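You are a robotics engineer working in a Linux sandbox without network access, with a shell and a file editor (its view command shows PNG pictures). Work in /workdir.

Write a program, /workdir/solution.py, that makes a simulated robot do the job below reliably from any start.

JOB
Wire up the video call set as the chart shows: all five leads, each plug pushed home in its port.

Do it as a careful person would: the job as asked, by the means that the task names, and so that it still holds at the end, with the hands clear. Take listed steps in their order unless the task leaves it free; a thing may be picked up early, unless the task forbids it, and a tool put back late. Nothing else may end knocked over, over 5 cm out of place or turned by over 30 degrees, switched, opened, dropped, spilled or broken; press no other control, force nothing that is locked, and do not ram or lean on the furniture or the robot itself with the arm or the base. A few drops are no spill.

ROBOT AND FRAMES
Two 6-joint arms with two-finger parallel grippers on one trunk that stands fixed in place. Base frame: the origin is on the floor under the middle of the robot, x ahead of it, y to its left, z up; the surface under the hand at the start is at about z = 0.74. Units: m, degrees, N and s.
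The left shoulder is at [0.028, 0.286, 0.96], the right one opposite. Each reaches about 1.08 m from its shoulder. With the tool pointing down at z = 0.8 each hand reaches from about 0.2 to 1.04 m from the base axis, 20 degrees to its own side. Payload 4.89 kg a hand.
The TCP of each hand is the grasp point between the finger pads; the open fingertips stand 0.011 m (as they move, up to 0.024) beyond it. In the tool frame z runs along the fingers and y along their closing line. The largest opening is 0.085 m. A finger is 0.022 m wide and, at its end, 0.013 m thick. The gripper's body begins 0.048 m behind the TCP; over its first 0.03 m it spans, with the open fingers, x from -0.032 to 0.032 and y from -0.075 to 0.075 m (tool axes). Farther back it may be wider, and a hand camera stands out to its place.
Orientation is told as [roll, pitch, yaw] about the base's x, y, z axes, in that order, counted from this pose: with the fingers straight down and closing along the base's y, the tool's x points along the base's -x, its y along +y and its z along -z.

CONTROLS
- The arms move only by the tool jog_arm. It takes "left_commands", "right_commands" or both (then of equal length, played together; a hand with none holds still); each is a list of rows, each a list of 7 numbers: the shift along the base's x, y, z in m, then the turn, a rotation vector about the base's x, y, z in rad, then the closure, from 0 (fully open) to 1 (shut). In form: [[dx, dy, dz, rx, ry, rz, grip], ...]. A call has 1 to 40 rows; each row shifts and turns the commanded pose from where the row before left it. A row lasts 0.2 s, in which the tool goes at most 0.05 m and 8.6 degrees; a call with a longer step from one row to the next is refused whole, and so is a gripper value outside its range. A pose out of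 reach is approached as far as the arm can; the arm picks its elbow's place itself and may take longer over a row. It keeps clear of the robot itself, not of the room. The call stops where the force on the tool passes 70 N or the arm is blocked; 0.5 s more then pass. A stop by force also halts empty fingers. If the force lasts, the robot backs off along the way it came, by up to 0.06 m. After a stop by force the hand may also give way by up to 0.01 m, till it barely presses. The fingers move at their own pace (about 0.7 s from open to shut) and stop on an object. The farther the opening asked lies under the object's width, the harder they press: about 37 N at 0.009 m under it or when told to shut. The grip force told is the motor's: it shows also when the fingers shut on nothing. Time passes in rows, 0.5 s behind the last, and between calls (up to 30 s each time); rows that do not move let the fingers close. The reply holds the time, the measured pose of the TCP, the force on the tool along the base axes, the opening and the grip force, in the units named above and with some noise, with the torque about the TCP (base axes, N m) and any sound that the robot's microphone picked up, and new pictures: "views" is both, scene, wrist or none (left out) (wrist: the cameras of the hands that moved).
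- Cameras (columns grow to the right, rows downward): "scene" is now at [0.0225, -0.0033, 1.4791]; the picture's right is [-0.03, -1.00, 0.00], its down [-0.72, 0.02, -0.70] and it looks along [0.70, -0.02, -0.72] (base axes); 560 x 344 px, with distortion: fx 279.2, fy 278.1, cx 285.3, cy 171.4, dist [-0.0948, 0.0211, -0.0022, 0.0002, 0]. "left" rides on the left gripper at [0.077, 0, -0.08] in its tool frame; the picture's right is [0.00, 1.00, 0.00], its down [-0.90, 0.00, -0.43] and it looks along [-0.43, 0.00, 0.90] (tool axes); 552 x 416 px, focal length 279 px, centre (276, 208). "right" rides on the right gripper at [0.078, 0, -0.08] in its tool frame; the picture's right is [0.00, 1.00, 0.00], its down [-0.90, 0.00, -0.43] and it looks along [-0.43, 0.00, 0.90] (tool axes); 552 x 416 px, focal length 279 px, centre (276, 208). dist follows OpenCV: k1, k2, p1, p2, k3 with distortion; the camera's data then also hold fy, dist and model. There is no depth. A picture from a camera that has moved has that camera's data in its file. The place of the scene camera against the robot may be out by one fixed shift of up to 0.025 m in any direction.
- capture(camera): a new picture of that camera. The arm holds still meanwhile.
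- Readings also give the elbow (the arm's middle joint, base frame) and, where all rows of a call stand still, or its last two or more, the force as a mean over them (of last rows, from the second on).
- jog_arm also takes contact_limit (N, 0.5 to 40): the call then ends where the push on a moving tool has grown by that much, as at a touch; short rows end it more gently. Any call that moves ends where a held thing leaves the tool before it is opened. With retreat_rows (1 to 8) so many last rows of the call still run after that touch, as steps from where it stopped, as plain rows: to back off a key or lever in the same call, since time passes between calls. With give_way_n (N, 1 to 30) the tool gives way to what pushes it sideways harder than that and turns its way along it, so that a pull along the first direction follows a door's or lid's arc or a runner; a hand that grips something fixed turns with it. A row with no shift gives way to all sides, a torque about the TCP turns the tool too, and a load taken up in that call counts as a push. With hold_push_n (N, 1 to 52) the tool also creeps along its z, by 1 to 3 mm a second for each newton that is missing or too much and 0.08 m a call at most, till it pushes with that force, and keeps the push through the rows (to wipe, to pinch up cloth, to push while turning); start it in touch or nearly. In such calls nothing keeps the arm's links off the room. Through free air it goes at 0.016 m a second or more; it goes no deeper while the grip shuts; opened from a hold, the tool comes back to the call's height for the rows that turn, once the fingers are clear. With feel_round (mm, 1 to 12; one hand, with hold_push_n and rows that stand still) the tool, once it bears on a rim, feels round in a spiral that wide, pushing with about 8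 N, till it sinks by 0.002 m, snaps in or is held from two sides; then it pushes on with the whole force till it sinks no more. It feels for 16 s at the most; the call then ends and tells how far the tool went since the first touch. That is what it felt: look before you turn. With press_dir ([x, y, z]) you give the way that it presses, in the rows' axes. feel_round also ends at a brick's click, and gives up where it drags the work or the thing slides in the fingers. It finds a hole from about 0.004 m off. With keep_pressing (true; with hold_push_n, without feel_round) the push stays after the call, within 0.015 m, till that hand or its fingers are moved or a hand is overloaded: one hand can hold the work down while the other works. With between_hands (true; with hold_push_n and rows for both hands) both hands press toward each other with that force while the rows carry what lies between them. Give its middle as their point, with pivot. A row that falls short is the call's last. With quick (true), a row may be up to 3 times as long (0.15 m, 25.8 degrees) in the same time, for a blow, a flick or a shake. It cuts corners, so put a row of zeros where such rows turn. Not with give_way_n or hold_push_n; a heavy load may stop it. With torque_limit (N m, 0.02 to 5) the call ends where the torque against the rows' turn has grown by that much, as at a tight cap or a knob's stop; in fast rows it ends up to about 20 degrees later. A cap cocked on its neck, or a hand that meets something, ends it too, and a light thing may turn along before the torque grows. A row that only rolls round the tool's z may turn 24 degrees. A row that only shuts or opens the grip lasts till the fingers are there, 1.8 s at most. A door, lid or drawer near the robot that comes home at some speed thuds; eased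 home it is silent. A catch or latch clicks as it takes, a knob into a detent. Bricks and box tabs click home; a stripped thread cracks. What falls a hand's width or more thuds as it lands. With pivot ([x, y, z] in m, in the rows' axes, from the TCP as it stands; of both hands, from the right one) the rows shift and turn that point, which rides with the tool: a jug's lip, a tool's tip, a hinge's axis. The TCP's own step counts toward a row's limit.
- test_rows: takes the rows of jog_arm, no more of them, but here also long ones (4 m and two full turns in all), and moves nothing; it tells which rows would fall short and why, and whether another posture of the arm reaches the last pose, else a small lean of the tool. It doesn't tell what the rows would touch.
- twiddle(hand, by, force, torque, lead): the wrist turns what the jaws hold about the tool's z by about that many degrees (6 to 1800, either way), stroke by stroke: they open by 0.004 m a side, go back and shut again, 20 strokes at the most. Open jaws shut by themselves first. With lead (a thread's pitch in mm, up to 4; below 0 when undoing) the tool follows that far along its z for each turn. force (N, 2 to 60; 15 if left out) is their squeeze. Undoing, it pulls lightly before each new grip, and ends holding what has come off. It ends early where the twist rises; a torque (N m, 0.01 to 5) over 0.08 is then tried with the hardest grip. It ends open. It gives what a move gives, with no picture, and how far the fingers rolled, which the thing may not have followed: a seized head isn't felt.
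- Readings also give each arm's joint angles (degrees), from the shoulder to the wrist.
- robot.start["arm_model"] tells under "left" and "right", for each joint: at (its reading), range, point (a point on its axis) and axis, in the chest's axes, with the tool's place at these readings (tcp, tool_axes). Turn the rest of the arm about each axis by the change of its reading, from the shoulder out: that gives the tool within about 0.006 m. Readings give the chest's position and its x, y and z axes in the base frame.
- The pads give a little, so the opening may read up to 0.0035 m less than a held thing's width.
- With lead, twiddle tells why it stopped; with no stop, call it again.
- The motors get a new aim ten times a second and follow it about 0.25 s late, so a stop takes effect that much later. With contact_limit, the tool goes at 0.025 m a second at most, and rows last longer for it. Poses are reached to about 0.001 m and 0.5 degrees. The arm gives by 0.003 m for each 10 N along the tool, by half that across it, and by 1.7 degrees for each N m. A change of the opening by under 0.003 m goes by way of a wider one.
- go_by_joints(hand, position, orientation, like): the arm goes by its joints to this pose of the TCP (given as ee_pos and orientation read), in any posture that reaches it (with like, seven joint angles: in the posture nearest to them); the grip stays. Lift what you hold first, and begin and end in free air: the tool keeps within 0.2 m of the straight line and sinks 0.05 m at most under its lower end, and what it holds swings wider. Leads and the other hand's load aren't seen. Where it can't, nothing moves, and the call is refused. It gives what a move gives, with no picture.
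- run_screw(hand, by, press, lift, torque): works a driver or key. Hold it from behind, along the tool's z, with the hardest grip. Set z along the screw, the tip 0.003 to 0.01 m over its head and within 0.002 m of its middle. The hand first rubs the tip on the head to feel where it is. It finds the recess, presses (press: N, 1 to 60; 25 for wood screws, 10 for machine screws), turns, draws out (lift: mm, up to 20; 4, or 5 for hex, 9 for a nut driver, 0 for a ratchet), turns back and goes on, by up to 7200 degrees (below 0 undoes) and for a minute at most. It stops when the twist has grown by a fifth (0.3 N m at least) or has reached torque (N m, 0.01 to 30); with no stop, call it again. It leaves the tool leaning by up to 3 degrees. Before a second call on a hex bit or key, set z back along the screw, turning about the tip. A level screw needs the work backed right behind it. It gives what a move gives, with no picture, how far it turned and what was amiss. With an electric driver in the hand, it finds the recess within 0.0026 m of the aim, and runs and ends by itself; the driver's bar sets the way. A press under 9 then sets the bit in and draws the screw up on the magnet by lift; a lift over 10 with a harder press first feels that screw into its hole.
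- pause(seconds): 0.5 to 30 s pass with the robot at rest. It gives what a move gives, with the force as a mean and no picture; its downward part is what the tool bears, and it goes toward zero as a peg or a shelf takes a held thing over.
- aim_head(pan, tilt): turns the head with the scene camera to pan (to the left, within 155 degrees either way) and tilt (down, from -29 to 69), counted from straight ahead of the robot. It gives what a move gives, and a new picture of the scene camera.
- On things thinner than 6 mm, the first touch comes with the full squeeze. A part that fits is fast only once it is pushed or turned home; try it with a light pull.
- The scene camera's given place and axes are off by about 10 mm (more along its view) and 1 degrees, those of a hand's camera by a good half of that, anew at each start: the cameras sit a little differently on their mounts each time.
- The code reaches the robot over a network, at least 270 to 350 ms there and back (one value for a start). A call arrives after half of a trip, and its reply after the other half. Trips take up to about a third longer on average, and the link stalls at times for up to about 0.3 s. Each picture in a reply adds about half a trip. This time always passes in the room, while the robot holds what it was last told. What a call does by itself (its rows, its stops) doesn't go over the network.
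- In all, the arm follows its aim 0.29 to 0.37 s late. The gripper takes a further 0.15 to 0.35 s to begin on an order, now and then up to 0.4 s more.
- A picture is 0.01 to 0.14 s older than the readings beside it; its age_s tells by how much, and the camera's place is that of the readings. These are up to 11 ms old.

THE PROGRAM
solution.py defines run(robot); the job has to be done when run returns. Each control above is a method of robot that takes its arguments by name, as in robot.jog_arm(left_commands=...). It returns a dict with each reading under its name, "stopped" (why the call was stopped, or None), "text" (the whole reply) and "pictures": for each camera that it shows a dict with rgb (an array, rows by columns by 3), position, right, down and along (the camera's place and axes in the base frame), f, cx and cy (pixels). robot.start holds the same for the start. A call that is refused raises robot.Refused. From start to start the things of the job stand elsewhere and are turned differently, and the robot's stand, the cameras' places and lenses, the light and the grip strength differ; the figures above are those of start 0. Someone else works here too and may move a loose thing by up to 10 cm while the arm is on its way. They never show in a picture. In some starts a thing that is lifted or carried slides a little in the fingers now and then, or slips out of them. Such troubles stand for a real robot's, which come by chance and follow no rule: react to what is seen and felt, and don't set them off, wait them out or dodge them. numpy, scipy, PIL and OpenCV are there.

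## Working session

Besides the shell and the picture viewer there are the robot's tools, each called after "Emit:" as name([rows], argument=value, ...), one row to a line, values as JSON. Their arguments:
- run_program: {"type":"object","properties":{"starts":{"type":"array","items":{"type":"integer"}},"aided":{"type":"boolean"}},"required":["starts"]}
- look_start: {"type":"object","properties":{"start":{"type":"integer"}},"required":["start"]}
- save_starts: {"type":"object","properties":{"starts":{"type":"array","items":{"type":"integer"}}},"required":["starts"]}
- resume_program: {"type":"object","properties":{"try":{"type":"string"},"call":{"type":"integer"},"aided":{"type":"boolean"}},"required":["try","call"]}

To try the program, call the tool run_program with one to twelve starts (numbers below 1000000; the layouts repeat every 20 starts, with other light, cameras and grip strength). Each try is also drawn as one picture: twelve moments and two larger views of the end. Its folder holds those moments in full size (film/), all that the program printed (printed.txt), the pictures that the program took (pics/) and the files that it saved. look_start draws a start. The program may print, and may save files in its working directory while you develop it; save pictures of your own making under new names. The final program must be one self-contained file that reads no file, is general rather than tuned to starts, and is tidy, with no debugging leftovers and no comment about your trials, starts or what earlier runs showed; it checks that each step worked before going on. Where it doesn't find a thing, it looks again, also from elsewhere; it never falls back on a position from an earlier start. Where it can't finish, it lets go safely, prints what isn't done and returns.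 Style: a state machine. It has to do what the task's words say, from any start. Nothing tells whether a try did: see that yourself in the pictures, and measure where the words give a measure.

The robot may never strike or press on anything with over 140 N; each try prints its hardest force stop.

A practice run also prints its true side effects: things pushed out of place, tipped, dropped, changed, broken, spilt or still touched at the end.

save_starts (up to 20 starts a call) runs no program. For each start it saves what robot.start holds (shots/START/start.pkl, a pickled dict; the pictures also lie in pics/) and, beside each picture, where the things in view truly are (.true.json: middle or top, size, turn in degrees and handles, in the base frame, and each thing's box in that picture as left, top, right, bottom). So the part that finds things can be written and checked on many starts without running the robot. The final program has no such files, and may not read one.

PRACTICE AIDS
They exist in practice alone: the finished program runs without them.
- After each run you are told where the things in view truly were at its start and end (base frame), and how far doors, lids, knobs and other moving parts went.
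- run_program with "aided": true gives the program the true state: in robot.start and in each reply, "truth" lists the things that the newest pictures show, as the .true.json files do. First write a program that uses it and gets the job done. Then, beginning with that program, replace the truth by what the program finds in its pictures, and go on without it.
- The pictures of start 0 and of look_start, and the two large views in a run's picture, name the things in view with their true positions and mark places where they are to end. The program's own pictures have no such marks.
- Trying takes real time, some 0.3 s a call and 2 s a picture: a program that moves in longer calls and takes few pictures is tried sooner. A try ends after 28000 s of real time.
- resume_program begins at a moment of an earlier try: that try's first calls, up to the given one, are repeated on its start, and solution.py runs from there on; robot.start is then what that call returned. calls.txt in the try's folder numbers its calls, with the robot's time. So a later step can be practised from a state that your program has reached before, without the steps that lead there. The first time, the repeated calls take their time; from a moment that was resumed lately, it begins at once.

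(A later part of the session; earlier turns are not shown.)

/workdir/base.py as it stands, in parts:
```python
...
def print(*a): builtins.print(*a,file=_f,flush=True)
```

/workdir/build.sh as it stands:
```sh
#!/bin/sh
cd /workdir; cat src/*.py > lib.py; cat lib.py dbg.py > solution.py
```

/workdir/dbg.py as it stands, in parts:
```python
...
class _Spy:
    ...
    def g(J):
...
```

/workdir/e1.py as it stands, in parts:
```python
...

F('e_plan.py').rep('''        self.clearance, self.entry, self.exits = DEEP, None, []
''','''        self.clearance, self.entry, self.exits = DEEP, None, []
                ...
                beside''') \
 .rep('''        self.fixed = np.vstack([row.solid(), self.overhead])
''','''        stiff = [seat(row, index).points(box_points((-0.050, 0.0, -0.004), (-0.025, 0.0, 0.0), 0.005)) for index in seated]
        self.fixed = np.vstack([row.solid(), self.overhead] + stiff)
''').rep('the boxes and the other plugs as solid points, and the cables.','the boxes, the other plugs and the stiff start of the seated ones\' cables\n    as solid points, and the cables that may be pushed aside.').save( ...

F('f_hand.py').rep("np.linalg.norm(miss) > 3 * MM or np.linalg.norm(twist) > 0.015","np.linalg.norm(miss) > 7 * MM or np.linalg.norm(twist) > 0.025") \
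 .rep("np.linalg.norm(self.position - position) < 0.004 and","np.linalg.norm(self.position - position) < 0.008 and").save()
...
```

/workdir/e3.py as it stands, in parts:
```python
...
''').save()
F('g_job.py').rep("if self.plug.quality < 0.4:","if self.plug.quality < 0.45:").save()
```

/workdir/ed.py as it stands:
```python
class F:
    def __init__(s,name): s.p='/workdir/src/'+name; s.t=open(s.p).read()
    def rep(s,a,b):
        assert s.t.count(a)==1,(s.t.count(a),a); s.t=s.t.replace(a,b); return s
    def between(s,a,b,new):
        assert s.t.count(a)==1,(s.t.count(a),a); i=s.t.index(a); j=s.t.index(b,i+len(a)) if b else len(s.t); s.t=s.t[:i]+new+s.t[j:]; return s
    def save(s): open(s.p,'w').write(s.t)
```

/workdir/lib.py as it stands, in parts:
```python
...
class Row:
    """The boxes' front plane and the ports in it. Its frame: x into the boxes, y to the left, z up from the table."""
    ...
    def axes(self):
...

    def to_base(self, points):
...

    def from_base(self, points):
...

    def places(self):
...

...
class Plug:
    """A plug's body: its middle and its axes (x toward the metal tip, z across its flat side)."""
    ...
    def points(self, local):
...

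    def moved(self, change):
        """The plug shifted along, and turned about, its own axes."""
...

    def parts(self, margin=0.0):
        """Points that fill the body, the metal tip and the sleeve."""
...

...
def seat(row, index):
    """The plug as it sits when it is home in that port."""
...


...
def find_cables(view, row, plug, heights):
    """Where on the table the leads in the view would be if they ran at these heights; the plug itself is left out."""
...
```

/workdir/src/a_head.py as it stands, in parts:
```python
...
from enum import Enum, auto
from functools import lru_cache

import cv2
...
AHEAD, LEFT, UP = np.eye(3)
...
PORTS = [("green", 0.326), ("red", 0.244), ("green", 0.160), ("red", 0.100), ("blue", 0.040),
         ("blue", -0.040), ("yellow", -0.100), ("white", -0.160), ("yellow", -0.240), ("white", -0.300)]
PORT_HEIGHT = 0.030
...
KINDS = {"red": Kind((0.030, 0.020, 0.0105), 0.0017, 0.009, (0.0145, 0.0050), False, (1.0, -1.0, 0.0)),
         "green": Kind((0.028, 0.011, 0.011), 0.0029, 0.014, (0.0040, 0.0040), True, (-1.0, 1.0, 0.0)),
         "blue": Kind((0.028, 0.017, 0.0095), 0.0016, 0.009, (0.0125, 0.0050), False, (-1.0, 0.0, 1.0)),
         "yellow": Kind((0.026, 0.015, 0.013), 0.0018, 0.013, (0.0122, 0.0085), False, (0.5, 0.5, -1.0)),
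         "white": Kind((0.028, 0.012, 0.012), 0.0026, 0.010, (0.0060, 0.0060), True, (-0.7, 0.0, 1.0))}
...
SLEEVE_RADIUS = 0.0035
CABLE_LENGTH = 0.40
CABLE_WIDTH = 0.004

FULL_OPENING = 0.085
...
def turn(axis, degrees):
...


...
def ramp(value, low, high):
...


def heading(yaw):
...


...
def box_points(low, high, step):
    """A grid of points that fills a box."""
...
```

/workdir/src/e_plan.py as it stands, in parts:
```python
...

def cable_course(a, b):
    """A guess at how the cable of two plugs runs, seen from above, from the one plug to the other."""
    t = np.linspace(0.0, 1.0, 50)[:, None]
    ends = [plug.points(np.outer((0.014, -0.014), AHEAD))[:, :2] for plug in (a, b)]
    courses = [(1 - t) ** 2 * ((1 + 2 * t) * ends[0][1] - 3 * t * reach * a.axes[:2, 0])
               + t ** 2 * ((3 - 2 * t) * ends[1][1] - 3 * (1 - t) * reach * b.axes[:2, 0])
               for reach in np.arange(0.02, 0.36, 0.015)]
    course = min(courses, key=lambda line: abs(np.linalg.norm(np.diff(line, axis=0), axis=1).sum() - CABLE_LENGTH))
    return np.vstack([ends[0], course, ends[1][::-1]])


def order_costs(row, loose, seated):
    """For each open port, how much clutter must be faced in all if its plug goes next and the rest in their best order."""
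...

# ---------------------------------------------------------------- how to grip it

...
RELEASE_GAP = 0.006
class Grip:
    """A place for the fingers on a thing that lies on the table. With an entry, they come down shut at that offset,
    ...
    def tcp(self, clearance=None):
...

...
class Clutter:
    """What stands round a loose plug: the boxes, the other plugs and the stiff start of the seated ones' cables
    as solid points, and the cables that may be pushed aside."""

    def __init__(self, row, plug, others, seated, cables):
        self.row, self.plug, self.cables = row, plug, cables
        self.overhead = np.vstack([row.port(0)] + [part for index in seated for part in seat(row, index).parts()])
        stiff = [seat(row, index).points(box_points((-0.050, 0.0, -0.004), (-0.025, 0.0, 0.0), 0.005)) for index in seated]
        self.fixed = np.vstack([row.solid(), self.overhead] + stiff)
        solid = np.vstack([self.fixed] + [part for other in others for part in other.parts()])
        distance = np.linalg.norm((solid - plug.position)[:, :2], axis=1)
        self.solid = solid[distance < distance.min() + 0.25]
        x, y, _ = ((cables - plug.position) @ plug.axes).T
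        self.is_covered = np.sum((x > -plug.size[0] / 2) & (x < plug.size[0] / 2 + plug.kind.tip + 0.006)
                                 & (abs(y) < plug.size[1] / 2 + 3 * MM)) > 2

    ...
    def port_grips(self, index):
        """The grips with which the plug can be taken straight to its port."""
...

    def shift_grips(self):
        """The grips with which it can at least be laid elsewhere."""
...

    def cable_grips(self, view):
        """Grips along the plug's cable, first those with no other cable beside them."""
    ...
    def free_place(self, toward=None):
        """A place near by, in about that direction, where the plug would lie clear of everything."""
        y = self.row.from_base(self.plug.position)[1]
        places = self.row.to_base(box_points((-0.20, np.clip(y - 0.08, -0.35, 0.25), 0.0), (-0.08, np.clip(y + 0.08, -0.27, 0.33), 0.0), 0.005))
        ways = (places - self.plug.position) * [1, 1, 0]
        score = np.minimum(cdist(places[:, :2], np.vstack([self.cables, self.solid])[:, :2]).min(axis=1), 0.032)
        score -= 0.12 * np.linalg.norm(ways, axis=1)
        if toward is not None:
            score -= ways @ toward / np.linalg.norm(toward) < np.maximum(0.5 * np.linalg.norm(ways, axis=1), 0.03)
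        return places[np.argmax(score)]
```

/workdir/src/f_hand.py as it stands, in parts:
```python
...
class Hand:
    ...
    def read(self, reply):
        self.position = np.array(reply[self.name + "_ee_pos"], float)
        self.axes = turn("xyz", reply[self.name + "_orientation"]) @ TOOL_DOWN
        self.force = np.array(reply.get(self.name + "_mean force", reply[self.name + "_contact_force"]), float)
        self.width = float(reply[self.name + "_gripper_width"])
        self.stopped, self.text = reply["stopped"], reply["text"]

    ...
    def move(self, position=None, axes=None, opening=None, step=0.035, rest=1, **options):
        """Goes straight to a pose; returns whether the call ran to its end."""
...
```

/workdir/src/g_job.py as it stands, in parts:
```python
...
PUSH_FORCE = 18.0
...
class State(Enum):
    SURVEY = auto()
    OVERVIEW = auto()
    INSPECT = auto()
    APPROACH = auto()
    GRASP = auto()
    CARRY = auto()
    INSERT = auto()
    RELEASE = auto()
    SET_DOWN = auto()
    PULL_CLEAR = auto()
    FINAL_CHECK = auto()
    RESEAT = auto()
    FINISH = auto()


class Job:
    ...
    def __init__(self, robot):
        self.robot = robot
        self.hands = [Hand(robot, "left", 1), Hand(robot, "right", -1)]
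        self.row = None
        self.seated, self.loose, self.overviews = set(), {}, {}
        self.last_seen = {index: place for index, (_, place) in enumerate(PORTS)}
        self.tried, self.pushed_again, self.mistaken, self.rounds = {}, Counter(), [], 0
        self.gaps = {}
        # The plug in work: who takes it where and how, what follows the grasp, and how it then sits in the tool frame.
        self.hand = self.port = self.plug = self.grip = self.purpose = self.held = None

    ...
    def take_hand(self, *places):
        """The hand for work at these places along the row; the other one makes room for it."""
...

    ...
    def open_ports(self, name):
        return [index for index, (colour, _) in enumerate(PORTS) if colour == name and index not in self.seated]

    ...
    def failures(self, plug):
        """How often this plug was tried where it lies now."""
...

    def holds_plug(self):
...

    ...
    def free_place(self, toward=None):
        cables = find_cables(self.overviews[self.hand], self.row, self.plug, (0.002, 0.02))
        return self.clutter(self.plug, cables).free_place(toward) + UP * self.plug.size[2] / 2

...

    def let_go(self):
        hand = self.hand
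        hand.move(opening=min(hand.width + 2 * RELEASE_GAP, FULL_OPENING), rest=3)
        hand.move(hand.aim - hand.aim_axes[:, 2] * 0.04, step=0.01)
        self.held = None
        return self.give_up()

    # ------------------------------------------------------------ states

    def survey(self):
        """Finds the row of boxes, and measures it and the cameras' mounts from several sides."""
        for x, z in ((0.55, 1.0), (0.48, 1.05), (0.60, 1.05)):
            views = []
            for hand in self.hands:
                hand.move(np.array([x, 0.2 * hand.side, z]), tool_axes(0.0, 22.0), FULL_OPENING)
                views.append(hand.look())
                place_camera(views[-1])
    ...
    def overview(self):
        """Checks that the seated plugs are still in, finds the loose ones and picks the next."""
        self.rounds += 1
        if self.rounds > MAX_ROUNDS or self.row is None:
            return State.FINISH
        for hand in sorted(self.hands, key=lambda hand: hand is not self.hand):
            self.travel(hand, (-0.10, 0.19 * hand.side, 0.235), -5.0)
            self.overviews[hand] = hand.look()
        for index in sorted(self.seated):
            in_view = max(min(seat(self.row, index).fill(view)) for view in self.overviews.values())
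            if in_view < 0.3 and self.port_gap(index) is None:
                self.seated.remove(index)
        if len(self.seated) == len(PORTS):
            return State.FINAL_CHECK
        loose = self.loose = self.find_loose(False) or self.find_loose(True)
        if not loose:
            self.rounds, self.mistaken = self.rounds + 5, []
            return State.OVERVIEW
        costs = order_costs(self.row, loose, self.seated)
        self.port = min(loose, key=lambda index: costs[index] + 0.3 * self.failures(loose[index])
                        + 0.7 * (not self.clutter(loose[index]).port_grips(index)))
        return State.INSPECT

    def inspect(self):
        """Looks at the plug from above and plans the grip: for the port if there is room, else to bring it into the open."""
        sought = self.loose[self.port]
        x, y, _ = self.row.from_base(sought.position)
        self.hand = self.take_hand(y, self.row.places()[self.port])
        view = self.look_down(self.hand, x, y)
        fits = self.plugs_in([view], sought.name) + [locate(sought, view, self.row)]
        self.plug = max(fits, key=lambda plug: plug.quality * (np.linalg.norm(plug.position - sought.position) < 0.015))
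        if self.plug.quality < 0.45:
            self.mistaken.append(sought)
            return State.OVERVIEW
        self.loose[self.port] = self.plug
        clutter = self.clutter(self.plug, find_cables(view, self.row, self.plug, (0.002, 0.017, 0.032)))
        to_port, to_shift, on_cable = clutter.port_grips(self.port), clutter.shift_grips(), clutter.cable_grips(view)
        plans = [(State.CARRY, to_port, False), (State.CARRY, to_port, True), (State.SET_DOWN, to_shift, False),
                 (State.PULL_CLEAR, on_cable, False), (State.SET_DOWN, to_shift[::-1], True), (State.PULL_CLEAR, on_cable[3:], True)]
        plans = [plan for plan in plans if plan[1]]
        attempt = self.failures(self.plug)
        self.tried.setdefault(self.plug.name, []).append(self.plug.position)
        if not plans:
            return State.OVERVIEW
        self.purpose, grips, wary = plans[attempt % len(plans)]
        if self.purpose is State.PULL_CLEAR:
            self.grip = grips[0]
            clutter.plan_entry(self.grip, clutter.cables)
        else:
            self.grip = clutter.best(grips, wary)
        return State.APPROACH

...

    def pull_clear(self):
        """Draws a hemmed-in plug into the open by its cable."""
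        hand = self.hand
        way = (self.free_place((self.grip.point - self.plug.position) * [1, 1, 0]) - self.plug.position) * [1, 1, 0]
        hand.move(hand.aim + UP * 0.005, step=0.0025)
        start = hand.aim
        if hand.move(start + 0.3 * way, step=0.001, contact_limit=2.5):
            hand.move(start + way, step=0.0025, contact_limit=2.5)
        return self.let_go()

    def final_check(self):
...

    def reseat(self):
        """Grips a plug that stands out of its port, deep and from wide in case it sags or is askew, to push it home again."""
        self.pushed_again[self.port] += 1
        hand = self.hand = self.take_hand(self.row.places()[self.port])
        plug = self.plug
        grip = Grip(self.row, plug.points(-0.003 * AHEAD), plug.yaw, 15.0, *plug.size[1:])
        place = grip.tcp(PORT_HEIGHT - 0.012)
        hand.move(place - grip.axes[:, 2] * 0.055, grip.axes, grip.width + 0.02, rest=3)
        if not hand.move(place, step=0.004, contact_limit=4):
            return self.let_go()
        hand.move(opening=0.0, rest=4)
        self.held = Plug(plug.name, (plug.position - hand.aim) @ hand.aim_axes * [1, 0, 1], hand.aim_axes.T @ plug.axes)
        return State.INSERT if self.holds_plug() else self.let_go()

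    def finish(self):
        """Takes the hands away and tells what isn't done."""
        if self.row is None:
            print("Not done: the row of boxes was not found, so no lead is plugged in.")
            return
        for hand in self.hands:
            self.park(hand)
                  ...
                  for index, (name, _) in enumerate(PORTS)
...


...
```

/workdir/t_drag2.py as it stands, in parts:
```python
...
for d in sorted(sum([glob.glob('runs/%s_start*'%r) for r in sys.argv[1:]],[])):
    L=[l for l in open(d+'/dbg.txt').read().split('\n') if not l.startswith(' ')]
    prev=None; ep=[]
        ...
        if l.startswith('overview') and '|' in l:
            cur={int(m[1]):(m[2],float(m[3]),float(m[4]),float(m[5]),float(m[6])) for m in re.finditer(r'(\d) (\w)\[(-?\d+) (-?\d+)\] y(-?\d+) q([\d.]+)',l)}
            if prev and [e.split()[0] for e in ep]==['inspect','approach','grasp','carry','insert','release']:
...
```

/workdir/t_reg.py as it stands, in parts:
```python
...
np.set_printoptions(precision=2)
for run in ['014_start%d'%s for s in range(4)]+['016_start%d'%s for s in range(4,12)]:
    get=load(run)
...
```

View /workdir/v/a.png

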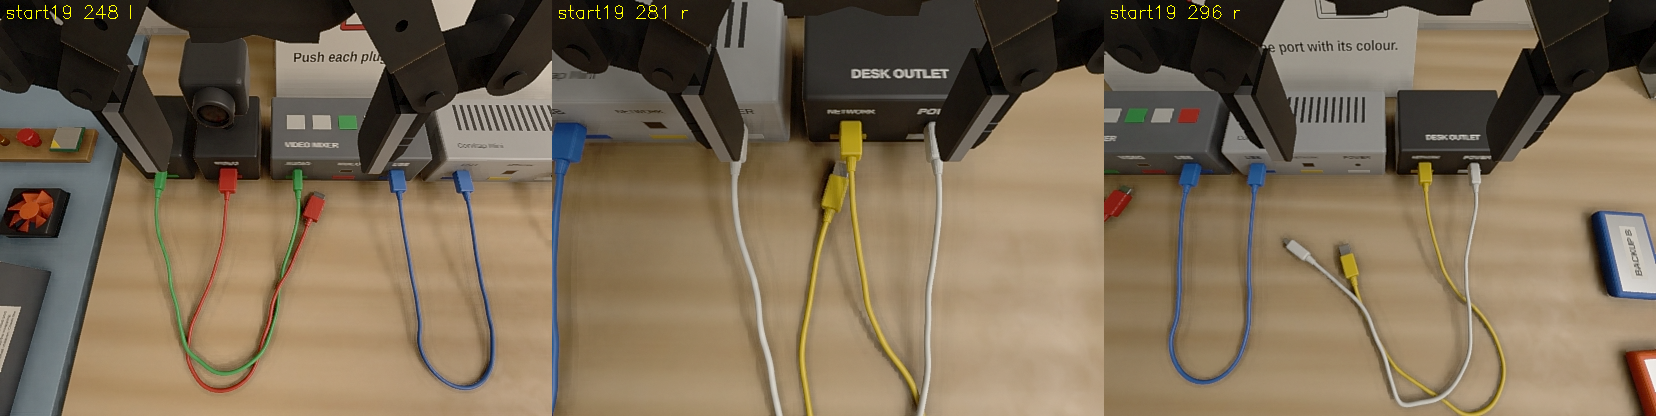

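```bash
cd /workdir; cp -r src old/src_017; cat > e4.py <<'E'
from ed import F
F('a_head.py').rep('from functools import lru_cache\n','from itertools import combinations, permutations\n').rep('CABLE_LENGTH = 0.40\n','LOOP_DEPTH = 0.21\n').save()
f=F('e_plan.py')
f.between('def cable_course(a, b):','# ---------------------------------------------------------------- how to grip it','''def ports_of(name):
    return [index for index, (colour, _) in enumerate(PORTS) if colour == name]


def final_course(row, name):
    """About how the lead's cable will run over the table once both its plugs are in."""
    left, right = row.places()[ports_of(name)]
    angles = np.linspace(0.0, np.pi, 80)
    return row.to_base(np.c_[-LOOP_DEPTH * np.sin(angles), right + (left - right) * ramp(np.sin(np.pi / 2 * np.cos(angles)), -1, 1), 0 * angles])


def lies_before(row, plug, index):
    """Whether the loose plug lies so near that port that a plug in it leaves the fingers no room."""
    x, y, _ = row.from_base(plug.position)
    return x > -0.080 and abs(y - row.places()[index]) < 0.042


def lead_order(row, loose, seated):
    """The leads with loose plugs, in the order in which they cover each other least. One that is half plugged in
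    comes first, since its free end is dragged about when a lead under it is moved."""
    def covering(first, later):
        plugs = [plug for plug in loose.values() if plug.name == later]
        distances = cdist([plug.position[:2] for plug in plugs], final_course(row, first)[:, :2]).min(axis=1)
        return np.exp(-(distances / 0.028) ** 2).sum() + 2 * sum(lies_before(row, plug, index) for plug in plugs for index in ports_of(first))

    names = list(dict.fromkeys(plug.name for plug in loose.values()))
    costs = {pair: covering(*pair) for pair in permutations(names, 2)}
    order = min(permutations(names), key=lambda order: sum(costs[pair] for pair in combinations(order, 2)))
    return sorted(order, key=lambda name: seated.isdisjoint(ports_of(name)))


def approaches_partner(row, loose, index):
    """Whether, of a lead's two loose plugs, this one would be carried more toward the other, and so push it about."""
    left, right = ports_of(PORTS[index][0])
    if left not in loose or right not in loose:
        return False
    way = sum(row.places()[port] - row.from_base(loose[port].position)[1] for port in (left, right))
    return index == (right if way > 0 else left)


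''')
f.rep('''        stiff = [seat(row, index).points(box_points((-0.050, 0.0, -0.004), (-0.025, 0.0, 0.0), 0.005)) for index in seated]
        self.fixed = np.vstack([row.solid(), self.overhead] + stiff)
        solid = np.vstack([self.fixed] + [part for other in others for part in other.parts()])
''','''        self.fixed = np.vstack([row.solid(), self.overhead])
        sides = {index: np.sign(row.places()[index] - row.from_base(plug.position)[1]) for index in seated}
        bent = [seat(row, index).points(np.linspace((-0.025, 0.0, 0.0), (-0.060, 0.022 * side, -0.004), 8)) for index, side in sides.items()]
        solid = np.vstack([self.fixed] + bent + [part for other in others for part in other.parts()])
''')
f.rep('''the boxes, the other plugs and the stiff start of the seated ones' cables
    as solid points, and the cables that may be pushed aside."""''','''the boxes, the other plugs and the start of the seated ones' cables, bent away
    as far as is harmless, as solid points; and the cables that may be pushed aside."""''')
f.rep('(-0.08, np.clip(y + 0.08','(-0.105, np.clip(y + 0.08')
f.save()
F('f_hand.py').rep('''        self.stopped, self.text =''','''        self.squeeze = float(reply[self.name + "_finger_force"])
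        self.stopped, self.text =''').save()
f=F('g_job.py')
f.rep('    PULL_CLEAR = auto()\n','    UNPLUG = auto()\n    PULL_CLEAR = auto()\n')
f.rep('''        # The plug in work: who takes it where and how, what follows the grasp, and how it then sits in the tool frame.
        self.hand = self.port''','''        # The lead in turn, and the plug in work: who takes it where and how, what follows the grasp, and how it then
        # sits in the tool frame. A plug of another lead is only taken out of the way.
        self.lead = self.hand = self.port''')
f.rep('return [index for index, (colour, _) in enumerate(PORTS) if colour == name and index not in self.seated]','return [index for index in ports_of(name) if index not in self.seated]')
f.rep('''        return self.clutter(self.plug, cables).free_place(toward)''','''        if self.plug.name != self.lead:
            cables = np.vstack([cables, final_course(self.row, self.lead)])
        return self.clutter(self.plug, cables).free_place(toward)''')
f.rep('''        hand = self.hand
        hand.move(opening=min(hand.width + 2 * RELEASE_GAP, FULL_OPENING), rest=3)
''','''        """Opens till the fingers are free of whatever they held, and draws back."""
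        hand = self.hand
        for _ in range(3):
            hand.move(opening=min(hand.width + 2 * RELEASE_GAP, FULL_OPENING), rest=4)
            if hand.squeeze < 1.5:
                break
''')
f.rep('''    # ------------------------------------------------------------ states
''','''    def grip_in_port(self):
        """Grips a plug that sits in its port, deep and from wide in case it sags or is askew; returns whether it holds."""
        hand = self.hand = self.take_hand(self.row.places()[self.port])
        plug = self.plug
        grip = Grip(self.row, plug.points(-0.003 * AHEAD), plug.yaw, 15.0, *plug.size[1:])
        place = grip.tcp(PORT_HEIGHT - 0.012)
        hand.move(place - grip.axes[:, 2] * 0.055, grip.axes, grip.width + 0.02, rest=3)
        if not hand.move(place, step=0.004, contact_limit=4):
            return False
        hand.move(opening=0.0, rest=4)
        self.held = Plug(plug.name, (plug.position - hand.aim) @ hand.aim_axes * [1, 0, 1], hand.aim_axes.T @ plug.axes)
        return self.holds_plug()

    # ------------------------------------------------------------ states
''')
f.between('        costs = order_costs(self.row, loose, self.seated)','        return State.INSPECT','''        order = lead_order(self.row, loose, self.seated)
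        port = min(loose, key=lambda index: 2.0 * order.index(loose[index].name) + 0.3 * self.failures(loose[index])
                   + 0.5 * approaches_partner(self.row, loose, index) + 0.7 * (not self.clutter(loose[index]).port_grips(index)))
        self.lead = loose[port].name
        in_way = [index for index, plug in loose.items() if plug.name != self.lead and self.failures(plug) < 5
                  and any(lies_before(self.row, plug, other) for other in self.open_ports(self.lead))]
        self.port = in_way[0] if in_way else port
''')
f.between('        if self.plug.quality < 0.45:','        if self.purpose is State.PULL_CLEAR:','''        is_clear = self.plug.quality >= 0.45
        plug = self.loose[self.port] = self.plug if is_clear else sought
        over = sorted((index for index in self.seated if lies_before(self.row, plug, index)),
                      key=lambda index: abs(self.row.places()[index] - y))
        attempt = self.failures(plug)
        self.tried.setdefault(plug.name, []).append(plug.position)
        plans = [(State.UNPLUG, over if attempt < 2 else [], False)]
        if is_clear:
            clutter = self.clutter(plug, find_cables(view, self.row, plug, (0.002, 0.017, 0.032)))
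            to_port = clutter.port_grips(self.port) if plug.name == self.lead else []
            to_shift, on_cable = clutter.shift_grips(), clutter.cable_grips(view)
            plans = [(State.CARRY, to_port, False), (State.CARRY, to_port, True), (State.SET_DOWN, to_shift, False),
                     (State.UNPLUG, over, False), (State.SET_DOWN, to_shift, True), (State.PULL_CLEAR, on_cable, False),
                     (State.SET_DOWN, to_shift[::-1], True), (State.PULL_CLEAR, on_cable[3:], True)]
        plans = [plan for plan in plans if plan[1]]
        if not plans:
            self.mistaken.append(sought)
            return State.OVERVIEW
        self.purpose, grips, wary = plans[attempt % len(plans)]
        if self.purpose is State.UNPLUG:
            self.port = over[0]
            return State.UNPLUG
''')
f.rep('''        if hand.move(start + 0.3 * way, step=0.001, contact_limit=2.5):
            hand.move(start + way, step=0.0025, contact_limit=2.5)
        return self.let_go()
''','''        if not (hand.move(start + 0.3 * way, step=0.001, contact_limit=2.5) and hand.move(start + way, step=0.002, contact_limit=2.5)):
            hand.move(hand.aim - 0.02 * way / np.linalg.norm(way), step=0.004)
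        return self.let_go()
''')
f.rep('''    def pull_clear(self):''','''    def unplug(self):
        """Takes out a plug that hems in a loose one, to lay it aside till that one is gone."""
        self.plug = seat(self.row, self.port)
        if not self.grip_in_port():
            return self.let_go()
        way = -heading(self.row.yaw) * (self.plug.kind.tip + 0.012)
        if not self.hand.move(self.hand.aim + way, step=0.002, contact_limit=PUSH_FORCE):
            return self.let_go()
        self.seated.remove(self.port)
        return State.SET_DOWN

    def pull_clear(self):''')
f.between('    def reseat(self):','    def finish(self):','''    def reseat(self):
        """Grips a plug that stands out of its port, to push it home again."""
        self.pushed_again[self.port] += 1
        self.lead = self.plug.name
        return State.INSERT if self.grip_in_port() else self.let_go()

''')
f.save()
E
python3 e4.py && ./build.sh && cat > t_order.py <<'E'
import re,glob
from rv import *
runs=['014_start%d'%i for i in range(4)]+['016_start%d'%i for i in range(4,12)]+['017_start%d'%i for i in range(12,20)]
row=Row(0.7,0,0)
for r in runs:
    l=[l for l in open('runs/'+r+'/dbg.txt') if l.startswith('overview')][0]
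    loose={int(m[1]):Plug(PORTS[int(m[1])][0],row.to_base([float(m[3])/1e3,float(m[4])/1e3,0.005]),turn('z',float(m[5]))) for m in re.finditer(r'(\d) (\w)\[(-?\d+) (-?\d+)\] y(-?\d+) q([\d.]+)',l)}
    seated=set(); out=[]
    while loose:
        order=lead_order(row,loose,seated)
        cl=lambda i:Clutter(row,loose[i],[p for k,p in loose.items() if k!=i],seated,np.zeros((0,3)))
        port=min(loose,key=lambda i:2*order.index(loose[i].name)+0.5*approaches_partner(row,loose,i)+0.7*(not cl(i).port_grips(i)))
        lead=loose[port].name
        way=[i for i,p in loose.items() if p.name!=lead and any(lies_before(row,p,o) for o in ports_of(lead) if o not in seated)]
        if way:
            i=way[0]; out.append('[stage %d]'%i); p=row.from_base(loose[i].position); loose[i]=Plug(loose[i].name,row.to_base([-0.11,p[1],p[2]]),row.axes); continue
        d=min([cdist([loose[port].position[:2]],final_course(row,n)[:,:2]).min() for n in KINDS if set(ports_of(n))<=seated],default=1)
        out.append(str(port)+('' if cl(port).port_grips(port) else '!')+('(%d)'%(d*1e3) if d<0.03 else '')); seated.add(port); del loose[port]
    print(r[9:],' '.join(out))
print((row.from_base(final_course(row,'green'))[::6,:2]*1e3).round().T)
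E
python3 t_order.py
```

```text
0 9 7 8(11) 6 5 4 0 2 3 1(27)
1 0 2 9 7 5 4 6(10) 8(9) 3 1(15)
2 0 2 9 7 4 5 8 6! 3(22) 1
3 3 1 0 2(18) 4 5 6 8 9 7(6)
4 0 2 9 7 5 4 6(14) 8(24) 3 1(20)
5 9 7 3 1 0 2(10) 5 4 6(10) 8(13)
6 9 7 5 4 3 1 0 2(7) 6 8(16)
7 6 8 9(11) 7 5 4 3 1 0 2
8 0 2 4 5 3 1 [stage 7] 6 8 9 7(12)
9 9 7 8(5) 6 5 4 0 2 3 1(7)
10 0 2 4 5 3 1 6 8 9(27) 7
11 6 8 9 7 3 1 0 2 4 5
12 9 7 5 4 0 2 6 8(7) 3 1(4)
13 6 8 9 7 0 2 5 4 3 1
14 3 1 0 2(17) [stage 8] 9 7 5 4 6 8(27)
15 9 7 4 5 [stage 0] 3 1 0(18) 2 6 8(17)
16 0 2 9 7 4 5 6 8(5) 3 1(1)
17 6 8 9(1) 7 5 4 0 2 3 1(25)
18 9 7 0 2 5 4 6 8(20) 3 1
19 0 2 9 7 5 4 6 8(17) 3 1(14)
[[   0.  -50.  -96. -138. -171. -195. -208. -209. -198. -176. -144. -104.  -58.   -8.]
 [ 326.  326.  325.  320.  308.  288.  261.  230.  202.  180.  167.  162.  160.  160.]]
```

```bash
cd /workdir; cat > e5.py <<'E'
from ed import F
F('g_job.py').rep('''        port = min(loose, key=lambda index: 2.0 * order.index(loose[index].name) + 0.3 * self.failures(loose[index])
                   + 0.5 * approaches_partner(self.row, loose, index) + 0.7 * (not self.clutter(loose[index]).port_grips(index)))
''','''        port = min(loose, key=lambda index: 7 * order.index(loose[index].name) + self.failures(loose[index])
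                   + 3.5 * approaches_partner(self.row, loose, index))
''').save()
E
python3 e5.py; ./build.sh; grep -E "port 6" runs/014_start2/dbg.txt; cat > t_room.py <<'E'
from rv import *
row=Row(0.7,0,0)
for name,port in (('yellow',6),('red',3)):
  print(name)
  for x in (-22,-26,-30,-35,-40,-50,-60):
    out=[]
    for yaw in (0,10,20,30,40,60,90):
        p=Plug(name,row.to_base([x/1e3,-0.2,0.006]),turn('z',yaw)); c=Clutter(row,p,[],set(),np.zeros((0,3))); g=c.port_grips(port)
        out.append('%2d/%2d'%(g[0].tilt if g else -1,len(c.shift_grips())))
    print(x,' '.join(out))
print('beside seated 8')
for name,port in (('yellow',6),('red',3)):
  for x in (-30,-40,-50,-60,-70,-80,-90,-100):
    out=[]
    for dy in (0,10,20,30,35,40,45,50):
        p=Plug(name,row.to_base([x/1e3,-0.24+dy/1e3,0.006]),turn('z',0)); c=Clutter(row,p,[],{8},np.zeros((0,3))); g=c.port_grips(port)
        out.append('%2d/%2d'%(g[0].tilt if g else -1,len(c.shift_grips())))
    print(x,' '.join(out))
E
python3 t_room.py
```

```text
inspect #171-173 -> GRASP port 6 r y[-32 -205] y-31 q0.95 try 1 PULL_CLEAR tilt 0 yaw -11 shift -161 clr 1.0 entry [0. 0.] 
inspect #204-206 -> GRASP port 6 r y[-85 -174] y-20 q0.76 try 2 CARRY tilt 8 yaw -20 shift -2 clr 4.5 entry [0. -4.] 
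inspect #219-221 -> GRASP port 6 r y[-82 -168] y-13 q0.74 try 3 CARRY tilt 8 yaw -13 shift -2 clr 4.5 entry [0. -4.] 
inspect #238-240 -> GRASP port 6 r y[-79 -162] y-9 q0.71 try 4 SET_DOWN tilt 0 yaw -9 shift -0 clr 4.5 entry [-4. 4.] 
inspect #259-260 -> GRASP port 6 r y[-78 -161] y-10 q0.76 try 5 PULL_CLEAR tilt 0 yaw 6 shift -48 clr 1.0 entry [0. 0.] 
inspect #274-276 -> GRASP port 6 r y[-126 -144] y9 q1.00 try 6 CARRY tilt 15 yaw 9 shift -2 clr 1.0 entry [0. 0.] 
yellow
-22 15/13 15/11 15/ 8 22/ 5 -1/ 1 -1/ 0 -1/ 0
-26 15/15 15/13 15/ 9 22/ 7 28/ 4 -1/ 0 -1/ 0
-30 15/16 15/14 15/12 15/ 9 22/ 5 -1/ 0 -1/ 0
-35 15/17 15/15 15/14 15/10 15/ 7 -1/ 1 -1/ 0
-40 15/17 15/16 15/15 15/12 15/10 22/ 4 -1/ 0
-50 15/17 15/17 15/16 15/15 15/14 15/ 9 -1/ 0
-60 15/17 15/17 15/17 15/17 15/16 15/14 -1/12
red
-22 15/13 15/10 15/ 6 22/ 5 -1/ 1 -1/ 0 -1/ 0
-26 15/15 15/13 15/ 9 22/ 6 28/ 3 -1/ 0 -1/ 0
-30 15/16 15/14 15/12 15/ 7 22/ 4 -1/ 0 -1/ 0
-35 15/17 15/15 15/13 15/10 15/ 7 -1/ 1 -1/ 0
-40 15/17 15/16 15/15 15/12 15/ 9 28/ 2 -1/ 0
-50 15/17 15/17 15/16 15/15 15/14 15/ 9 -1/ 0
-60 15/17 15/17 15/17 15/17 15/16 15/14 -1/ 0
beside seated 8
-30 -1/ 0 -1/ 0 -1/ 0 -1/ 2 -1/ 4 15/ 7 15/12 15/16
-40 -1/ 0 -1/ 0 -1/ 0 15/ 7 15/ 8 15/12 15/15 15/17
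-50 -1/ 0 -1/ 0 28/ 4 15/12 15/14 15/15 15/16 15/17
-60 -1/ 0 -1/ 2 15/ 9 15/15 15/16 15/17 15/17 15/17
-70 -1/ 4 15/ 6 15/14 15/17 15/17 15/17 15/17 15/17
-80 15/10 15/11 15/16 15/17 15/17 15/17 15/17 15/17
-90 15/14 15/15 15/17 15/17 15/17 15/17 15/17 15/17
-100 15/17 15/17 15/17 15/17 15/17 15/17 15/17 15/17
-30 -1/ 0 -1/ 0 -1/ 0 -1/ 0 -1/ 2 28/ 5 15/10 15/16
-40 -1/ 0 -1/ 0 -1/ 0 28/ 4 15/ 8 15/ 9 15/14 15/17
-50 -1/ 0 -1/ 0 -1/ 2 15/ 9 15/13 15/14 15/16 15/17
-60 -1/ 0 -1/ 0 15/ 7 15/14 15/16 15/17 15/17 15/17
-70 -1/ 4 28/ 5 15/11 15/16 15/17 15/17 15/17 15/17
-80 15/10 15/11 15/15 15/17 15/17 15/17 15/17 15/17
-90 15/14 15/14 15/17 15/17 15/17 15/17 15/17 15/17
-100 15/17 15/17 15/17 15/17 15/17 15/17 15/17 15/17
```

```bash
cd /workdir; cat > e6.py <<'E'
from ed import F
F('e_plan.py').rep("return x > -0.080 and abs(y - row.places()[index]) < 0.042","return np.hypot(min(x + 0.033, 0.0), y - row.places()[index]) < 0.048").save()
E
python3 e6.py; ./build.sh; sed -i 's/+0.7\*(not cl(i).port_grips(i))//' t_order.py; python3 t_order.py | head -20
```

```text
0 9 7 8(11) 6 5 4 0 2 3 1(27)
1 0 2 9 7 5 4 6(10) 8(9) 3 1(15)
2 0 2 4 5 3(22) 1 6 8 9 7(3)
3 3 1 0 2(18) 4 5 6 8 9 7(6)
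4 0 2 9 7 5 4 6(14) 8(24) 3 1(20)
5 9 7 3 1 0 2(10) 5 4 6(10) 8(13)
6 9 7 5 4 3 1 0 2(7) 6 8(16)
7 6 8 9(11) 7 5 4 3 1 0 2
8 0 2 4 5 3 1 [stage 7] 6 8 9 7(12)
9 9 7 8(5) 6 5 4 0 2 3 1(7)
10 0 2 4 5 3 1 6 8 9(27) 7
11 6 8 9 7 3 1 0 2 4 5
12 9 7 5 4 0 2 6 8(7) 3 1(4)
13 [stage 9] 6 8 9 7 5 4 3 1 0 2(23)
14 3 1 0 2(17) [stage 8] 9 7 5 4 6 8(27)
15 9 7 4 5 [stage 0] 3 1 0(18) 2 6 8(17)
16 0 2 4 5 3 1(1) 6 8 9 7
17 6 8 9(1) 7 5 4 0 2 3 1(25)
18 9 7 0 2 5 4 6 8(20) 3 1
19 0 2 9 7 5 4 6 8(17) 3 1(14)
```

Emit:
run_program(starts=[28,33,34,35,37,39], aided=true)

```text
start 28: the program ran to its end; ended at 601 s after 258 calls; force stops 0; side effects: none; picture: runs/018_start28/film.png
truly, at the start (base frame, m): green lead middle [0.563, -0.01, 0.743]; green plug middle [0.667, 0.077, 0.745], turned -63.0 degrees; green plug middle [0.693, 0.022, 0.745], turned -62.0 degrees; red lead middle [0.623, 0.116, 0.742]; red plug middle [0.722, 0.204, 0.745], turned -62.0 degrees; red plug middle [0.75, 0.151, 0.745], turned -62.0 degrees; blue lead middle [0.585, -0.081, 0.743]; blue plug middle [0.714, -0.05, 0.745], turned -87.0 degrees; blue plug middle [0.715, -0.107, 0.745], turned -90.0 degrees; yellow lead middle [0.655, -0.44, 0.742]; yellow plug middle [0.751, -0.345, 0.746], turned -58.0 degrees; yellow plug middle [0.782, -0.396, 0.746], turned -58.0 degrees; white lead middle [0.635, -0.213, 0.742]; white plug middle [0.764, -0.183, 0.746], turned -90.0 degrees; white plug middle [0.764, -0.243, 0.746], turned -90.0 degrees; power supply middle [0.62, 0.4, 0.781], turned 0.0 degrees
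truly, at the end (base frame, m): green lead middle [0.687, 0.138, 0.756]; green plug middle [0.803, 0.092, 0.77], turned -90.0 degrees; red lead middle [0.674, 0.108, 0.753]; red plug middle [0.799, 0.176, 0.77], turned -90.0 degrees; red plug middle [0.799, 0.032, 0.77], turned -90.0 degrees; blue lead middle [0.689, -0.02, 0.757]; blue plug middle [0.8, -0.028, 0.77], turned -90.0 degrees; blue plug middle [0.801, -0.108, 0.77], turned -90.0 degrees; yellow lead middle [0.679, -0.262, 0.752]; yellow plug middle [0.804, -0.168, 0.77], turned -90.0 degrees; yellow plug middle [0.804, -0.308, 0.77], turned -90.0 degrees; white lead middle [0.675, -0.288, 0.754]; white plug middle [0.801, -0.228, 0.77], turned -90.0 degrees; white plug middle [0.801, -0.368, 0.77], turned -90.0 degrees; power supply middle [0.62, 0.4, 0.781], turned 0.0 degrees; blue drive middle [0.71, -0.54, 0.748], turned -94.0 degrees
All five leads are plugged in.

start 33: the program ran to its end; ended at 674 s after 287 calls; force stops 0; side effects: none; picture: runs/018_start33/film.png
truly, at the start (base frame, m): green lead middle [0.612, 0.016, 0.742]; green plug middle [0.709, 0.109, 0.745], turned -59.0 degrees; green plug middle [0.74, 0.058, 0.745], turned -59.0 degrees; red lead middle [0.636, 0.214, 0.742]; red plug middle [0.769, 0.216, 0.745], turned -102.0 degrees; red plug middle [0.756, 0.158, 0.745], turned -102.0 degrees; blue lead middle [0.558, -0.109, 0.743]; blue plug middle [0.652, -0.014, 0.745], turned -57.0 degrees; blue plug middle [0.68, -0.061, 0.746], turned -56.0 degrees; yellow lead middle [0.661, -0.299, 0.742]; yellow plug middle [0.789, -0.34, 0.746], turned -120.0 degrees; yellow plug middle [0.759, -0.392, 0.746], turned -120.0 degrees; white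 lead middle [0.654, -0.122, 0.743]; white plug middle [0.773, -0.067, 0.746], turned -76.0 degrees; white plug middle [0.787, -0.125, 0.746], turned -78.0 degrees; power supply middle [0.62, 0.4, 0.781], turned 0.0 degrees
truly, at the end (base frame, m): green lead middle [0.678, 0.163, 0.754]; green plug middle [0.803, 0.092, 0.77], turned -90.0 degrees; red lead middle [0.68, 0.134, 0.754]; red plug middle [0.799, 0.176, 0.77], turned -90.0 degrees; red plug middle [0.799, 0.032, 0.769], turned -90.0 degrees; blue lead middle [0.679, -0.099, 0.754]; blue plug middle [0.8, -0.028, 0.77], turned -90.0 degrees; blue plug middle [0.8, -0.108, 0.771], turned -90.0 degrees; yellow lead middle [0.676, -0.236, 0.752]; yellow plug middle [0.803, -0.168, 0.77], turned -90.0 degrees; yellow plug middle [0.803, -0.308, 0.77], turned -90.0 degrees; white lead middle [0.699, -0.243, 0.756]; white plug middle [0.801, -0.228, 0.77], turned -90.0 degrees; white plug middle [0.801, -0.368, 0.77], turned -90.0 degrees; power supply middle [0.62, 0.4, 0.781], turned 0.0 degrees; blue drive middle [0.71, -0.54, 0.748], turned -94.0 degrees
All five leads are plugged in.

start 34: the program ran to its end; ended at 788 s after 358 calls; force stops 0; side effects: none; picture: runs/018_start34/film.png
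truly, at the start (base frame, m): green lead middle [0.48, 0.177, 0.743]; green plug middle [0.614, 0.176, 0.745], turned -101.0 degrees; green plug middle [0.602, 0.118, 0.745], turned -105.0 degrees; red lead middle [0.489, 0.279, 0.743]; red plug middle [0.595, 0.358, 0.745], turned -66.0 degrees; red plug middle [0.619, 0.303, 0.745], turned -66.0 degrees; blue lead middle [0.449, 0.023, 0.742]; blue plug middle [0.574, 0.066, 0.745], turned -84.0 degrees; blue plug middle [0.58, 0.006, 0.745], turned -84.0 degrees; yellow lead middle [0.521, -0.186, 0.743]; yellow plug middle [0.647, -0.18, 0.747], turned -100.0 degrees; yellow plug middle [0.652, -0.24, 0.746], turned -100.0 degrees; white lead middle [0.533, -0.131, 0.743]; white plug middle [0.636, -0.041, 0.746], turned -57.0 degrees; white plug middle [0.659, -0.1, 0.746], turned -60.0 degrees; power supply middle [0.52, 0.5, 0.781], turned 0.0 degrees
truly, at the end (base frame, m): green lead middle [0.576, 0.277, 0.754]; green plug middle [0.703, 0.358, 0.77], turned -90.0 degrees; green plug middle [0.703, 0.192, 0.77], turned -90.0 degrees; red lead middle [0.574, 0.205, 0.753]; red plug middle [0.699, 0.276, 0.77], turned -90.0 degrees; red plug middle [0.699, 0.132, 0.77], turned -90.0 degrees; blue lead middle [0.573, 0.026, 0.753]; blue plug middle [0.7, 0.072, 0.769], turned -90.0 degrees; blue plug middle [0.701, -0.008, 0.77], turned -90.0 degrees; yellow lead middle [0.583, -0.152, 0.755]; yellow plug middle [0.703, -0.068, 0.77], turned -90.0 degrees; yellow plug middle [0.703, -0.208, 0.77], turned -90.0 degrees; white lead middle [0.604, -0.145, 0.756]; white plug middle [0.701, -0.128, 0.77], turned -90.0 degrees; white plug middle [0.701, -0.268, 0.77], turned -91.0 degrees; power supply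 middle [0.52, 0.5, 0.781], turned 0.0 degrees
All five leads are plugged in.

start 35: the program ran to its end; ended at 607 s after 272 calls; force stops 0; side effects: none; picture: runs/018_start35/film.png
truly, at the start (base frame, m): green lead middle [0.649, 0.171, 0.742]; green plug middle [0.783, 0.155, 0.745], turned -110.0 degrees; green plug middle [0.762, 0.099, 0.745], turned -110.0 degrees; red lead middle [0.656, 0.269, 0.742]; red plug middle [0.79, 0.275, 0.745], turned -95.0 degrees; red plug middle [0.775, 0.219, 0.745], turned -106.0 degrees; blue lead middle [0.559, -0.081, 0.742]; blue plug middle [0.685, -0.039, 0.745], turned -85.0 degrees; blue plug middle [0.691, -0.099, 0.745], turned -85.0 degrees; yellow lead middle [0.579, -0.367, 0.742]; yellow plug middle [0.707, -0.324, 0.746], turned -84.0 degrees; yellow plug middle [0.713, -0.383, 0.746], turned -84.0 degrees; white lead middle [0.616, -0.25, 0.742]; white plug middle [0.728, -0.179, 0.746], turned -71.0 degrees; white plug middle [0.747, -0.236, 0.746], turned -71.0 degrees; power supply middle [0.62, 0.4, 0.781], turned 0.0 degrees
truly, at the end (base frame, m): green lead middle [0.695, 0.165, 0.756]; green plug middle [0.803, 0.092, 0.77], turned -90.0 degrees; green plug middle [0.803, 0.258, 0.77], turned -89.0 degrees; red lead middle [0.674, 0.112, 0.754]; red plug middle [0.799, 0.176, 0.77], turned -90.0 degrees; red plug middle [0.799, 0.033, 0.77], turned -91.0 degrees; blue lead middle [0.673, -0.063, 0.754]; blue plug middle [0.801, -0.028, 0.77], turned -90.0 degrees; blue plug middle [0.8, -0.108, 0.77], turned -90.0 degrees; yellow lead middle [0.676, -0.245, 0.754]; yellow plug middle [0.804, -0.168, 0.77], turned -90.0 degrees; yellow plug middle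 [0.804, -0.308, 0.77], turned -90.0 degrees; white lead middle [0.68, -0.272, 0.753]; white plug middle [0.801, -0.228, 0.77], turned -90.0 degrees; white plug middle [0.801, -0.368, 0.77], turned -90.0 degrees; power supply middle [0.62, 0.4, 0.781], turned 0.0 degrees
All five leads are plugged in.

start 37: the program ran to its end; ended at 695 s after 296 calls; force stops 0; side effects: none; picture: runs/018_start37/film.png
truly, at the start (base frame, m): green lead middle [0.538, 0.208, 0.744]; green plug middle [0.665, 0.245, 0.745], turned -85.0 degrees; green plug middle [0.669, 0.185, 0.745], turned -86.0 degrees; red lead middle [0.411, 0.244, 0.742]; red plug middle [0.543, 0.238, 0.745], turned -106.0 degrees; red plug middle [0.527, 0.18, 0.745], turned -106.0 degrees; blue lead middle [0.513, 0.108, 0.742]; blue plug middle [0.645, 0.103, 0.745], turned -105.0 degrees; blue plug middle [0.629, 0.045, 0.745], turned -105.0 degrees; yellow lead middle [0.525, -0.219, 0.742]; yellow plug middle [0.65, -0.167, 0.746], turned -80.0 degrees; yellow plug middle [0.66, -0.226, 0.746], turned -80.0 degrees; white lead middle [0.453, 0.0, 0.742]; white plug middle [0.584, -0.017, 0.746], turned -110.0 degrees; white plug middle [0.563, -0.073, 0.746], turned -110.0 degrees; power supply middle [0.52, 0.5, 0.781], turned 0.0 degrees
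truly, at the end (base frame, m): green lead middle [0.577, 0.279, 0.754]; green plug middle [0.703, 0.358, 0.77], turned -90.0 degrees; green plug middle [0.703, 0.192, 0.77], turned -90.0 degrees; red lead middle [0.574, 0.2, 0.753]; red plug middle [0.699, 0.276, 0.77], turned -90.0 degrees; red plug middle [0.699, 0.132, 0.77], turned -90.0 degrees; blue lead middle [0.573, 0.027, 0.754]; blue plug middle [0.701, 0.072, 0.77], turned -90.0 degrees; blue plug middle [0.7, -0.008, 0.77], turned -90.0 degrees; yellow lead middle [0.575, -0.139, 0.754]; yellow plug middle [0.703, -0.068, 0.77], turned -90.0 degrees; yellow plug middle [0.704, -0.208, 0.77], turned -90.0 degrees; white lead middle [0.574, -0.201, 0.755]; white plug middle [0.701, -0.128, 0.77], turned -90.0 degrees; white plug middle [0.701, -0.268, 0.77], turned -90.0 degrees; power supply middle [0.52, 0.5, 0.781], turned 0.0 degrees
All five leads are plugged in.

start 39: the program ran to its end; ended at 751 s after 312 calls; force stops 0; side effects: none; picture: runs/018_start39/film.png
truly, at the start (base frame, m): green lead middle [0.576, 0.069, 0.742]; green plug middle [0.705, 0.107, 0.745], turned -86.0 degrees; green plug middle [0.709, 0.047, 0.745], turned -86.0 degrees; red lead middle [0.556, 0.191, 0.742]; red plug middle [0.678, 0.243, 0.745], turned -80.0 degrees; red plug middle [0.689, 0.184, 0.745], turned -80.0 degrees; blue lead middle [0.499, -0.091, 0.742]; blue plug middle [0.609, -0.015, 0.745], turned -68.0 degrees; blue plug middle [0.631, -0.071, 0.745], turned -68.0 degrees; yellow lead middle [0.536, -0.252, 0.742]; yellow plug middle [0.663, -0.296, 0.746], turned -117.0 degrees; yellow plug middle [0.631, -0.346, 0.746], turned -122.0 degrees; white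 lead middle [0.46, -0.198, 0.743]; white plug middle [0.589, -0.142, 0.746], turned -75.0 degrees; white plug middle [0.581, -0.192, 0.747], turned -72.0 degrees; blue drive middle [0.66, -0.54, 0.748], turned -94.0 degrees
truly, at the end (base frame, m): green lead middle [0.627, 0.168, 0.753]; green plug middle [0.753, 0.258, 0.77], turned -90.0 degrees; green plug middle [0.753, 0.092, 0.77], turned -90.0 degrees; red lead middle [0.624, 0.108, 0.754]; red plug middle [0.749, 0.176, 0.77], turned -90.0 degrees; red plug middle [0.749, 0.032, 0.77], turned -90.0 degrees; blue lead middle [0.623, -0.073, 0.754]; blue plug middle [0.751, -0.028, 0.77], turned -90.0 degrees; blue plug middle [0.751, -0.108, 0.77], turned -90.0 degrees; yellow lead middle [0.626, -0.247, 0.754]; yellow plug middle [0.754, -0.168, 0.77], turned -90.0 degrees; yellow plug middle [0.754, -0.308, 0.77], turned -90.0 degrees; white lead middle [0.629, -0.272, 0.753]; white plug middle [0.751, -0.228, 0.77], turned -90.0 degrees; white plug middle [0.751, -0.367, 0.77], turned -92.0 degrees; power supply middle [0.57, 0.4, 0.781], turned 0.0 degrees
All five leads are plugged in.
```

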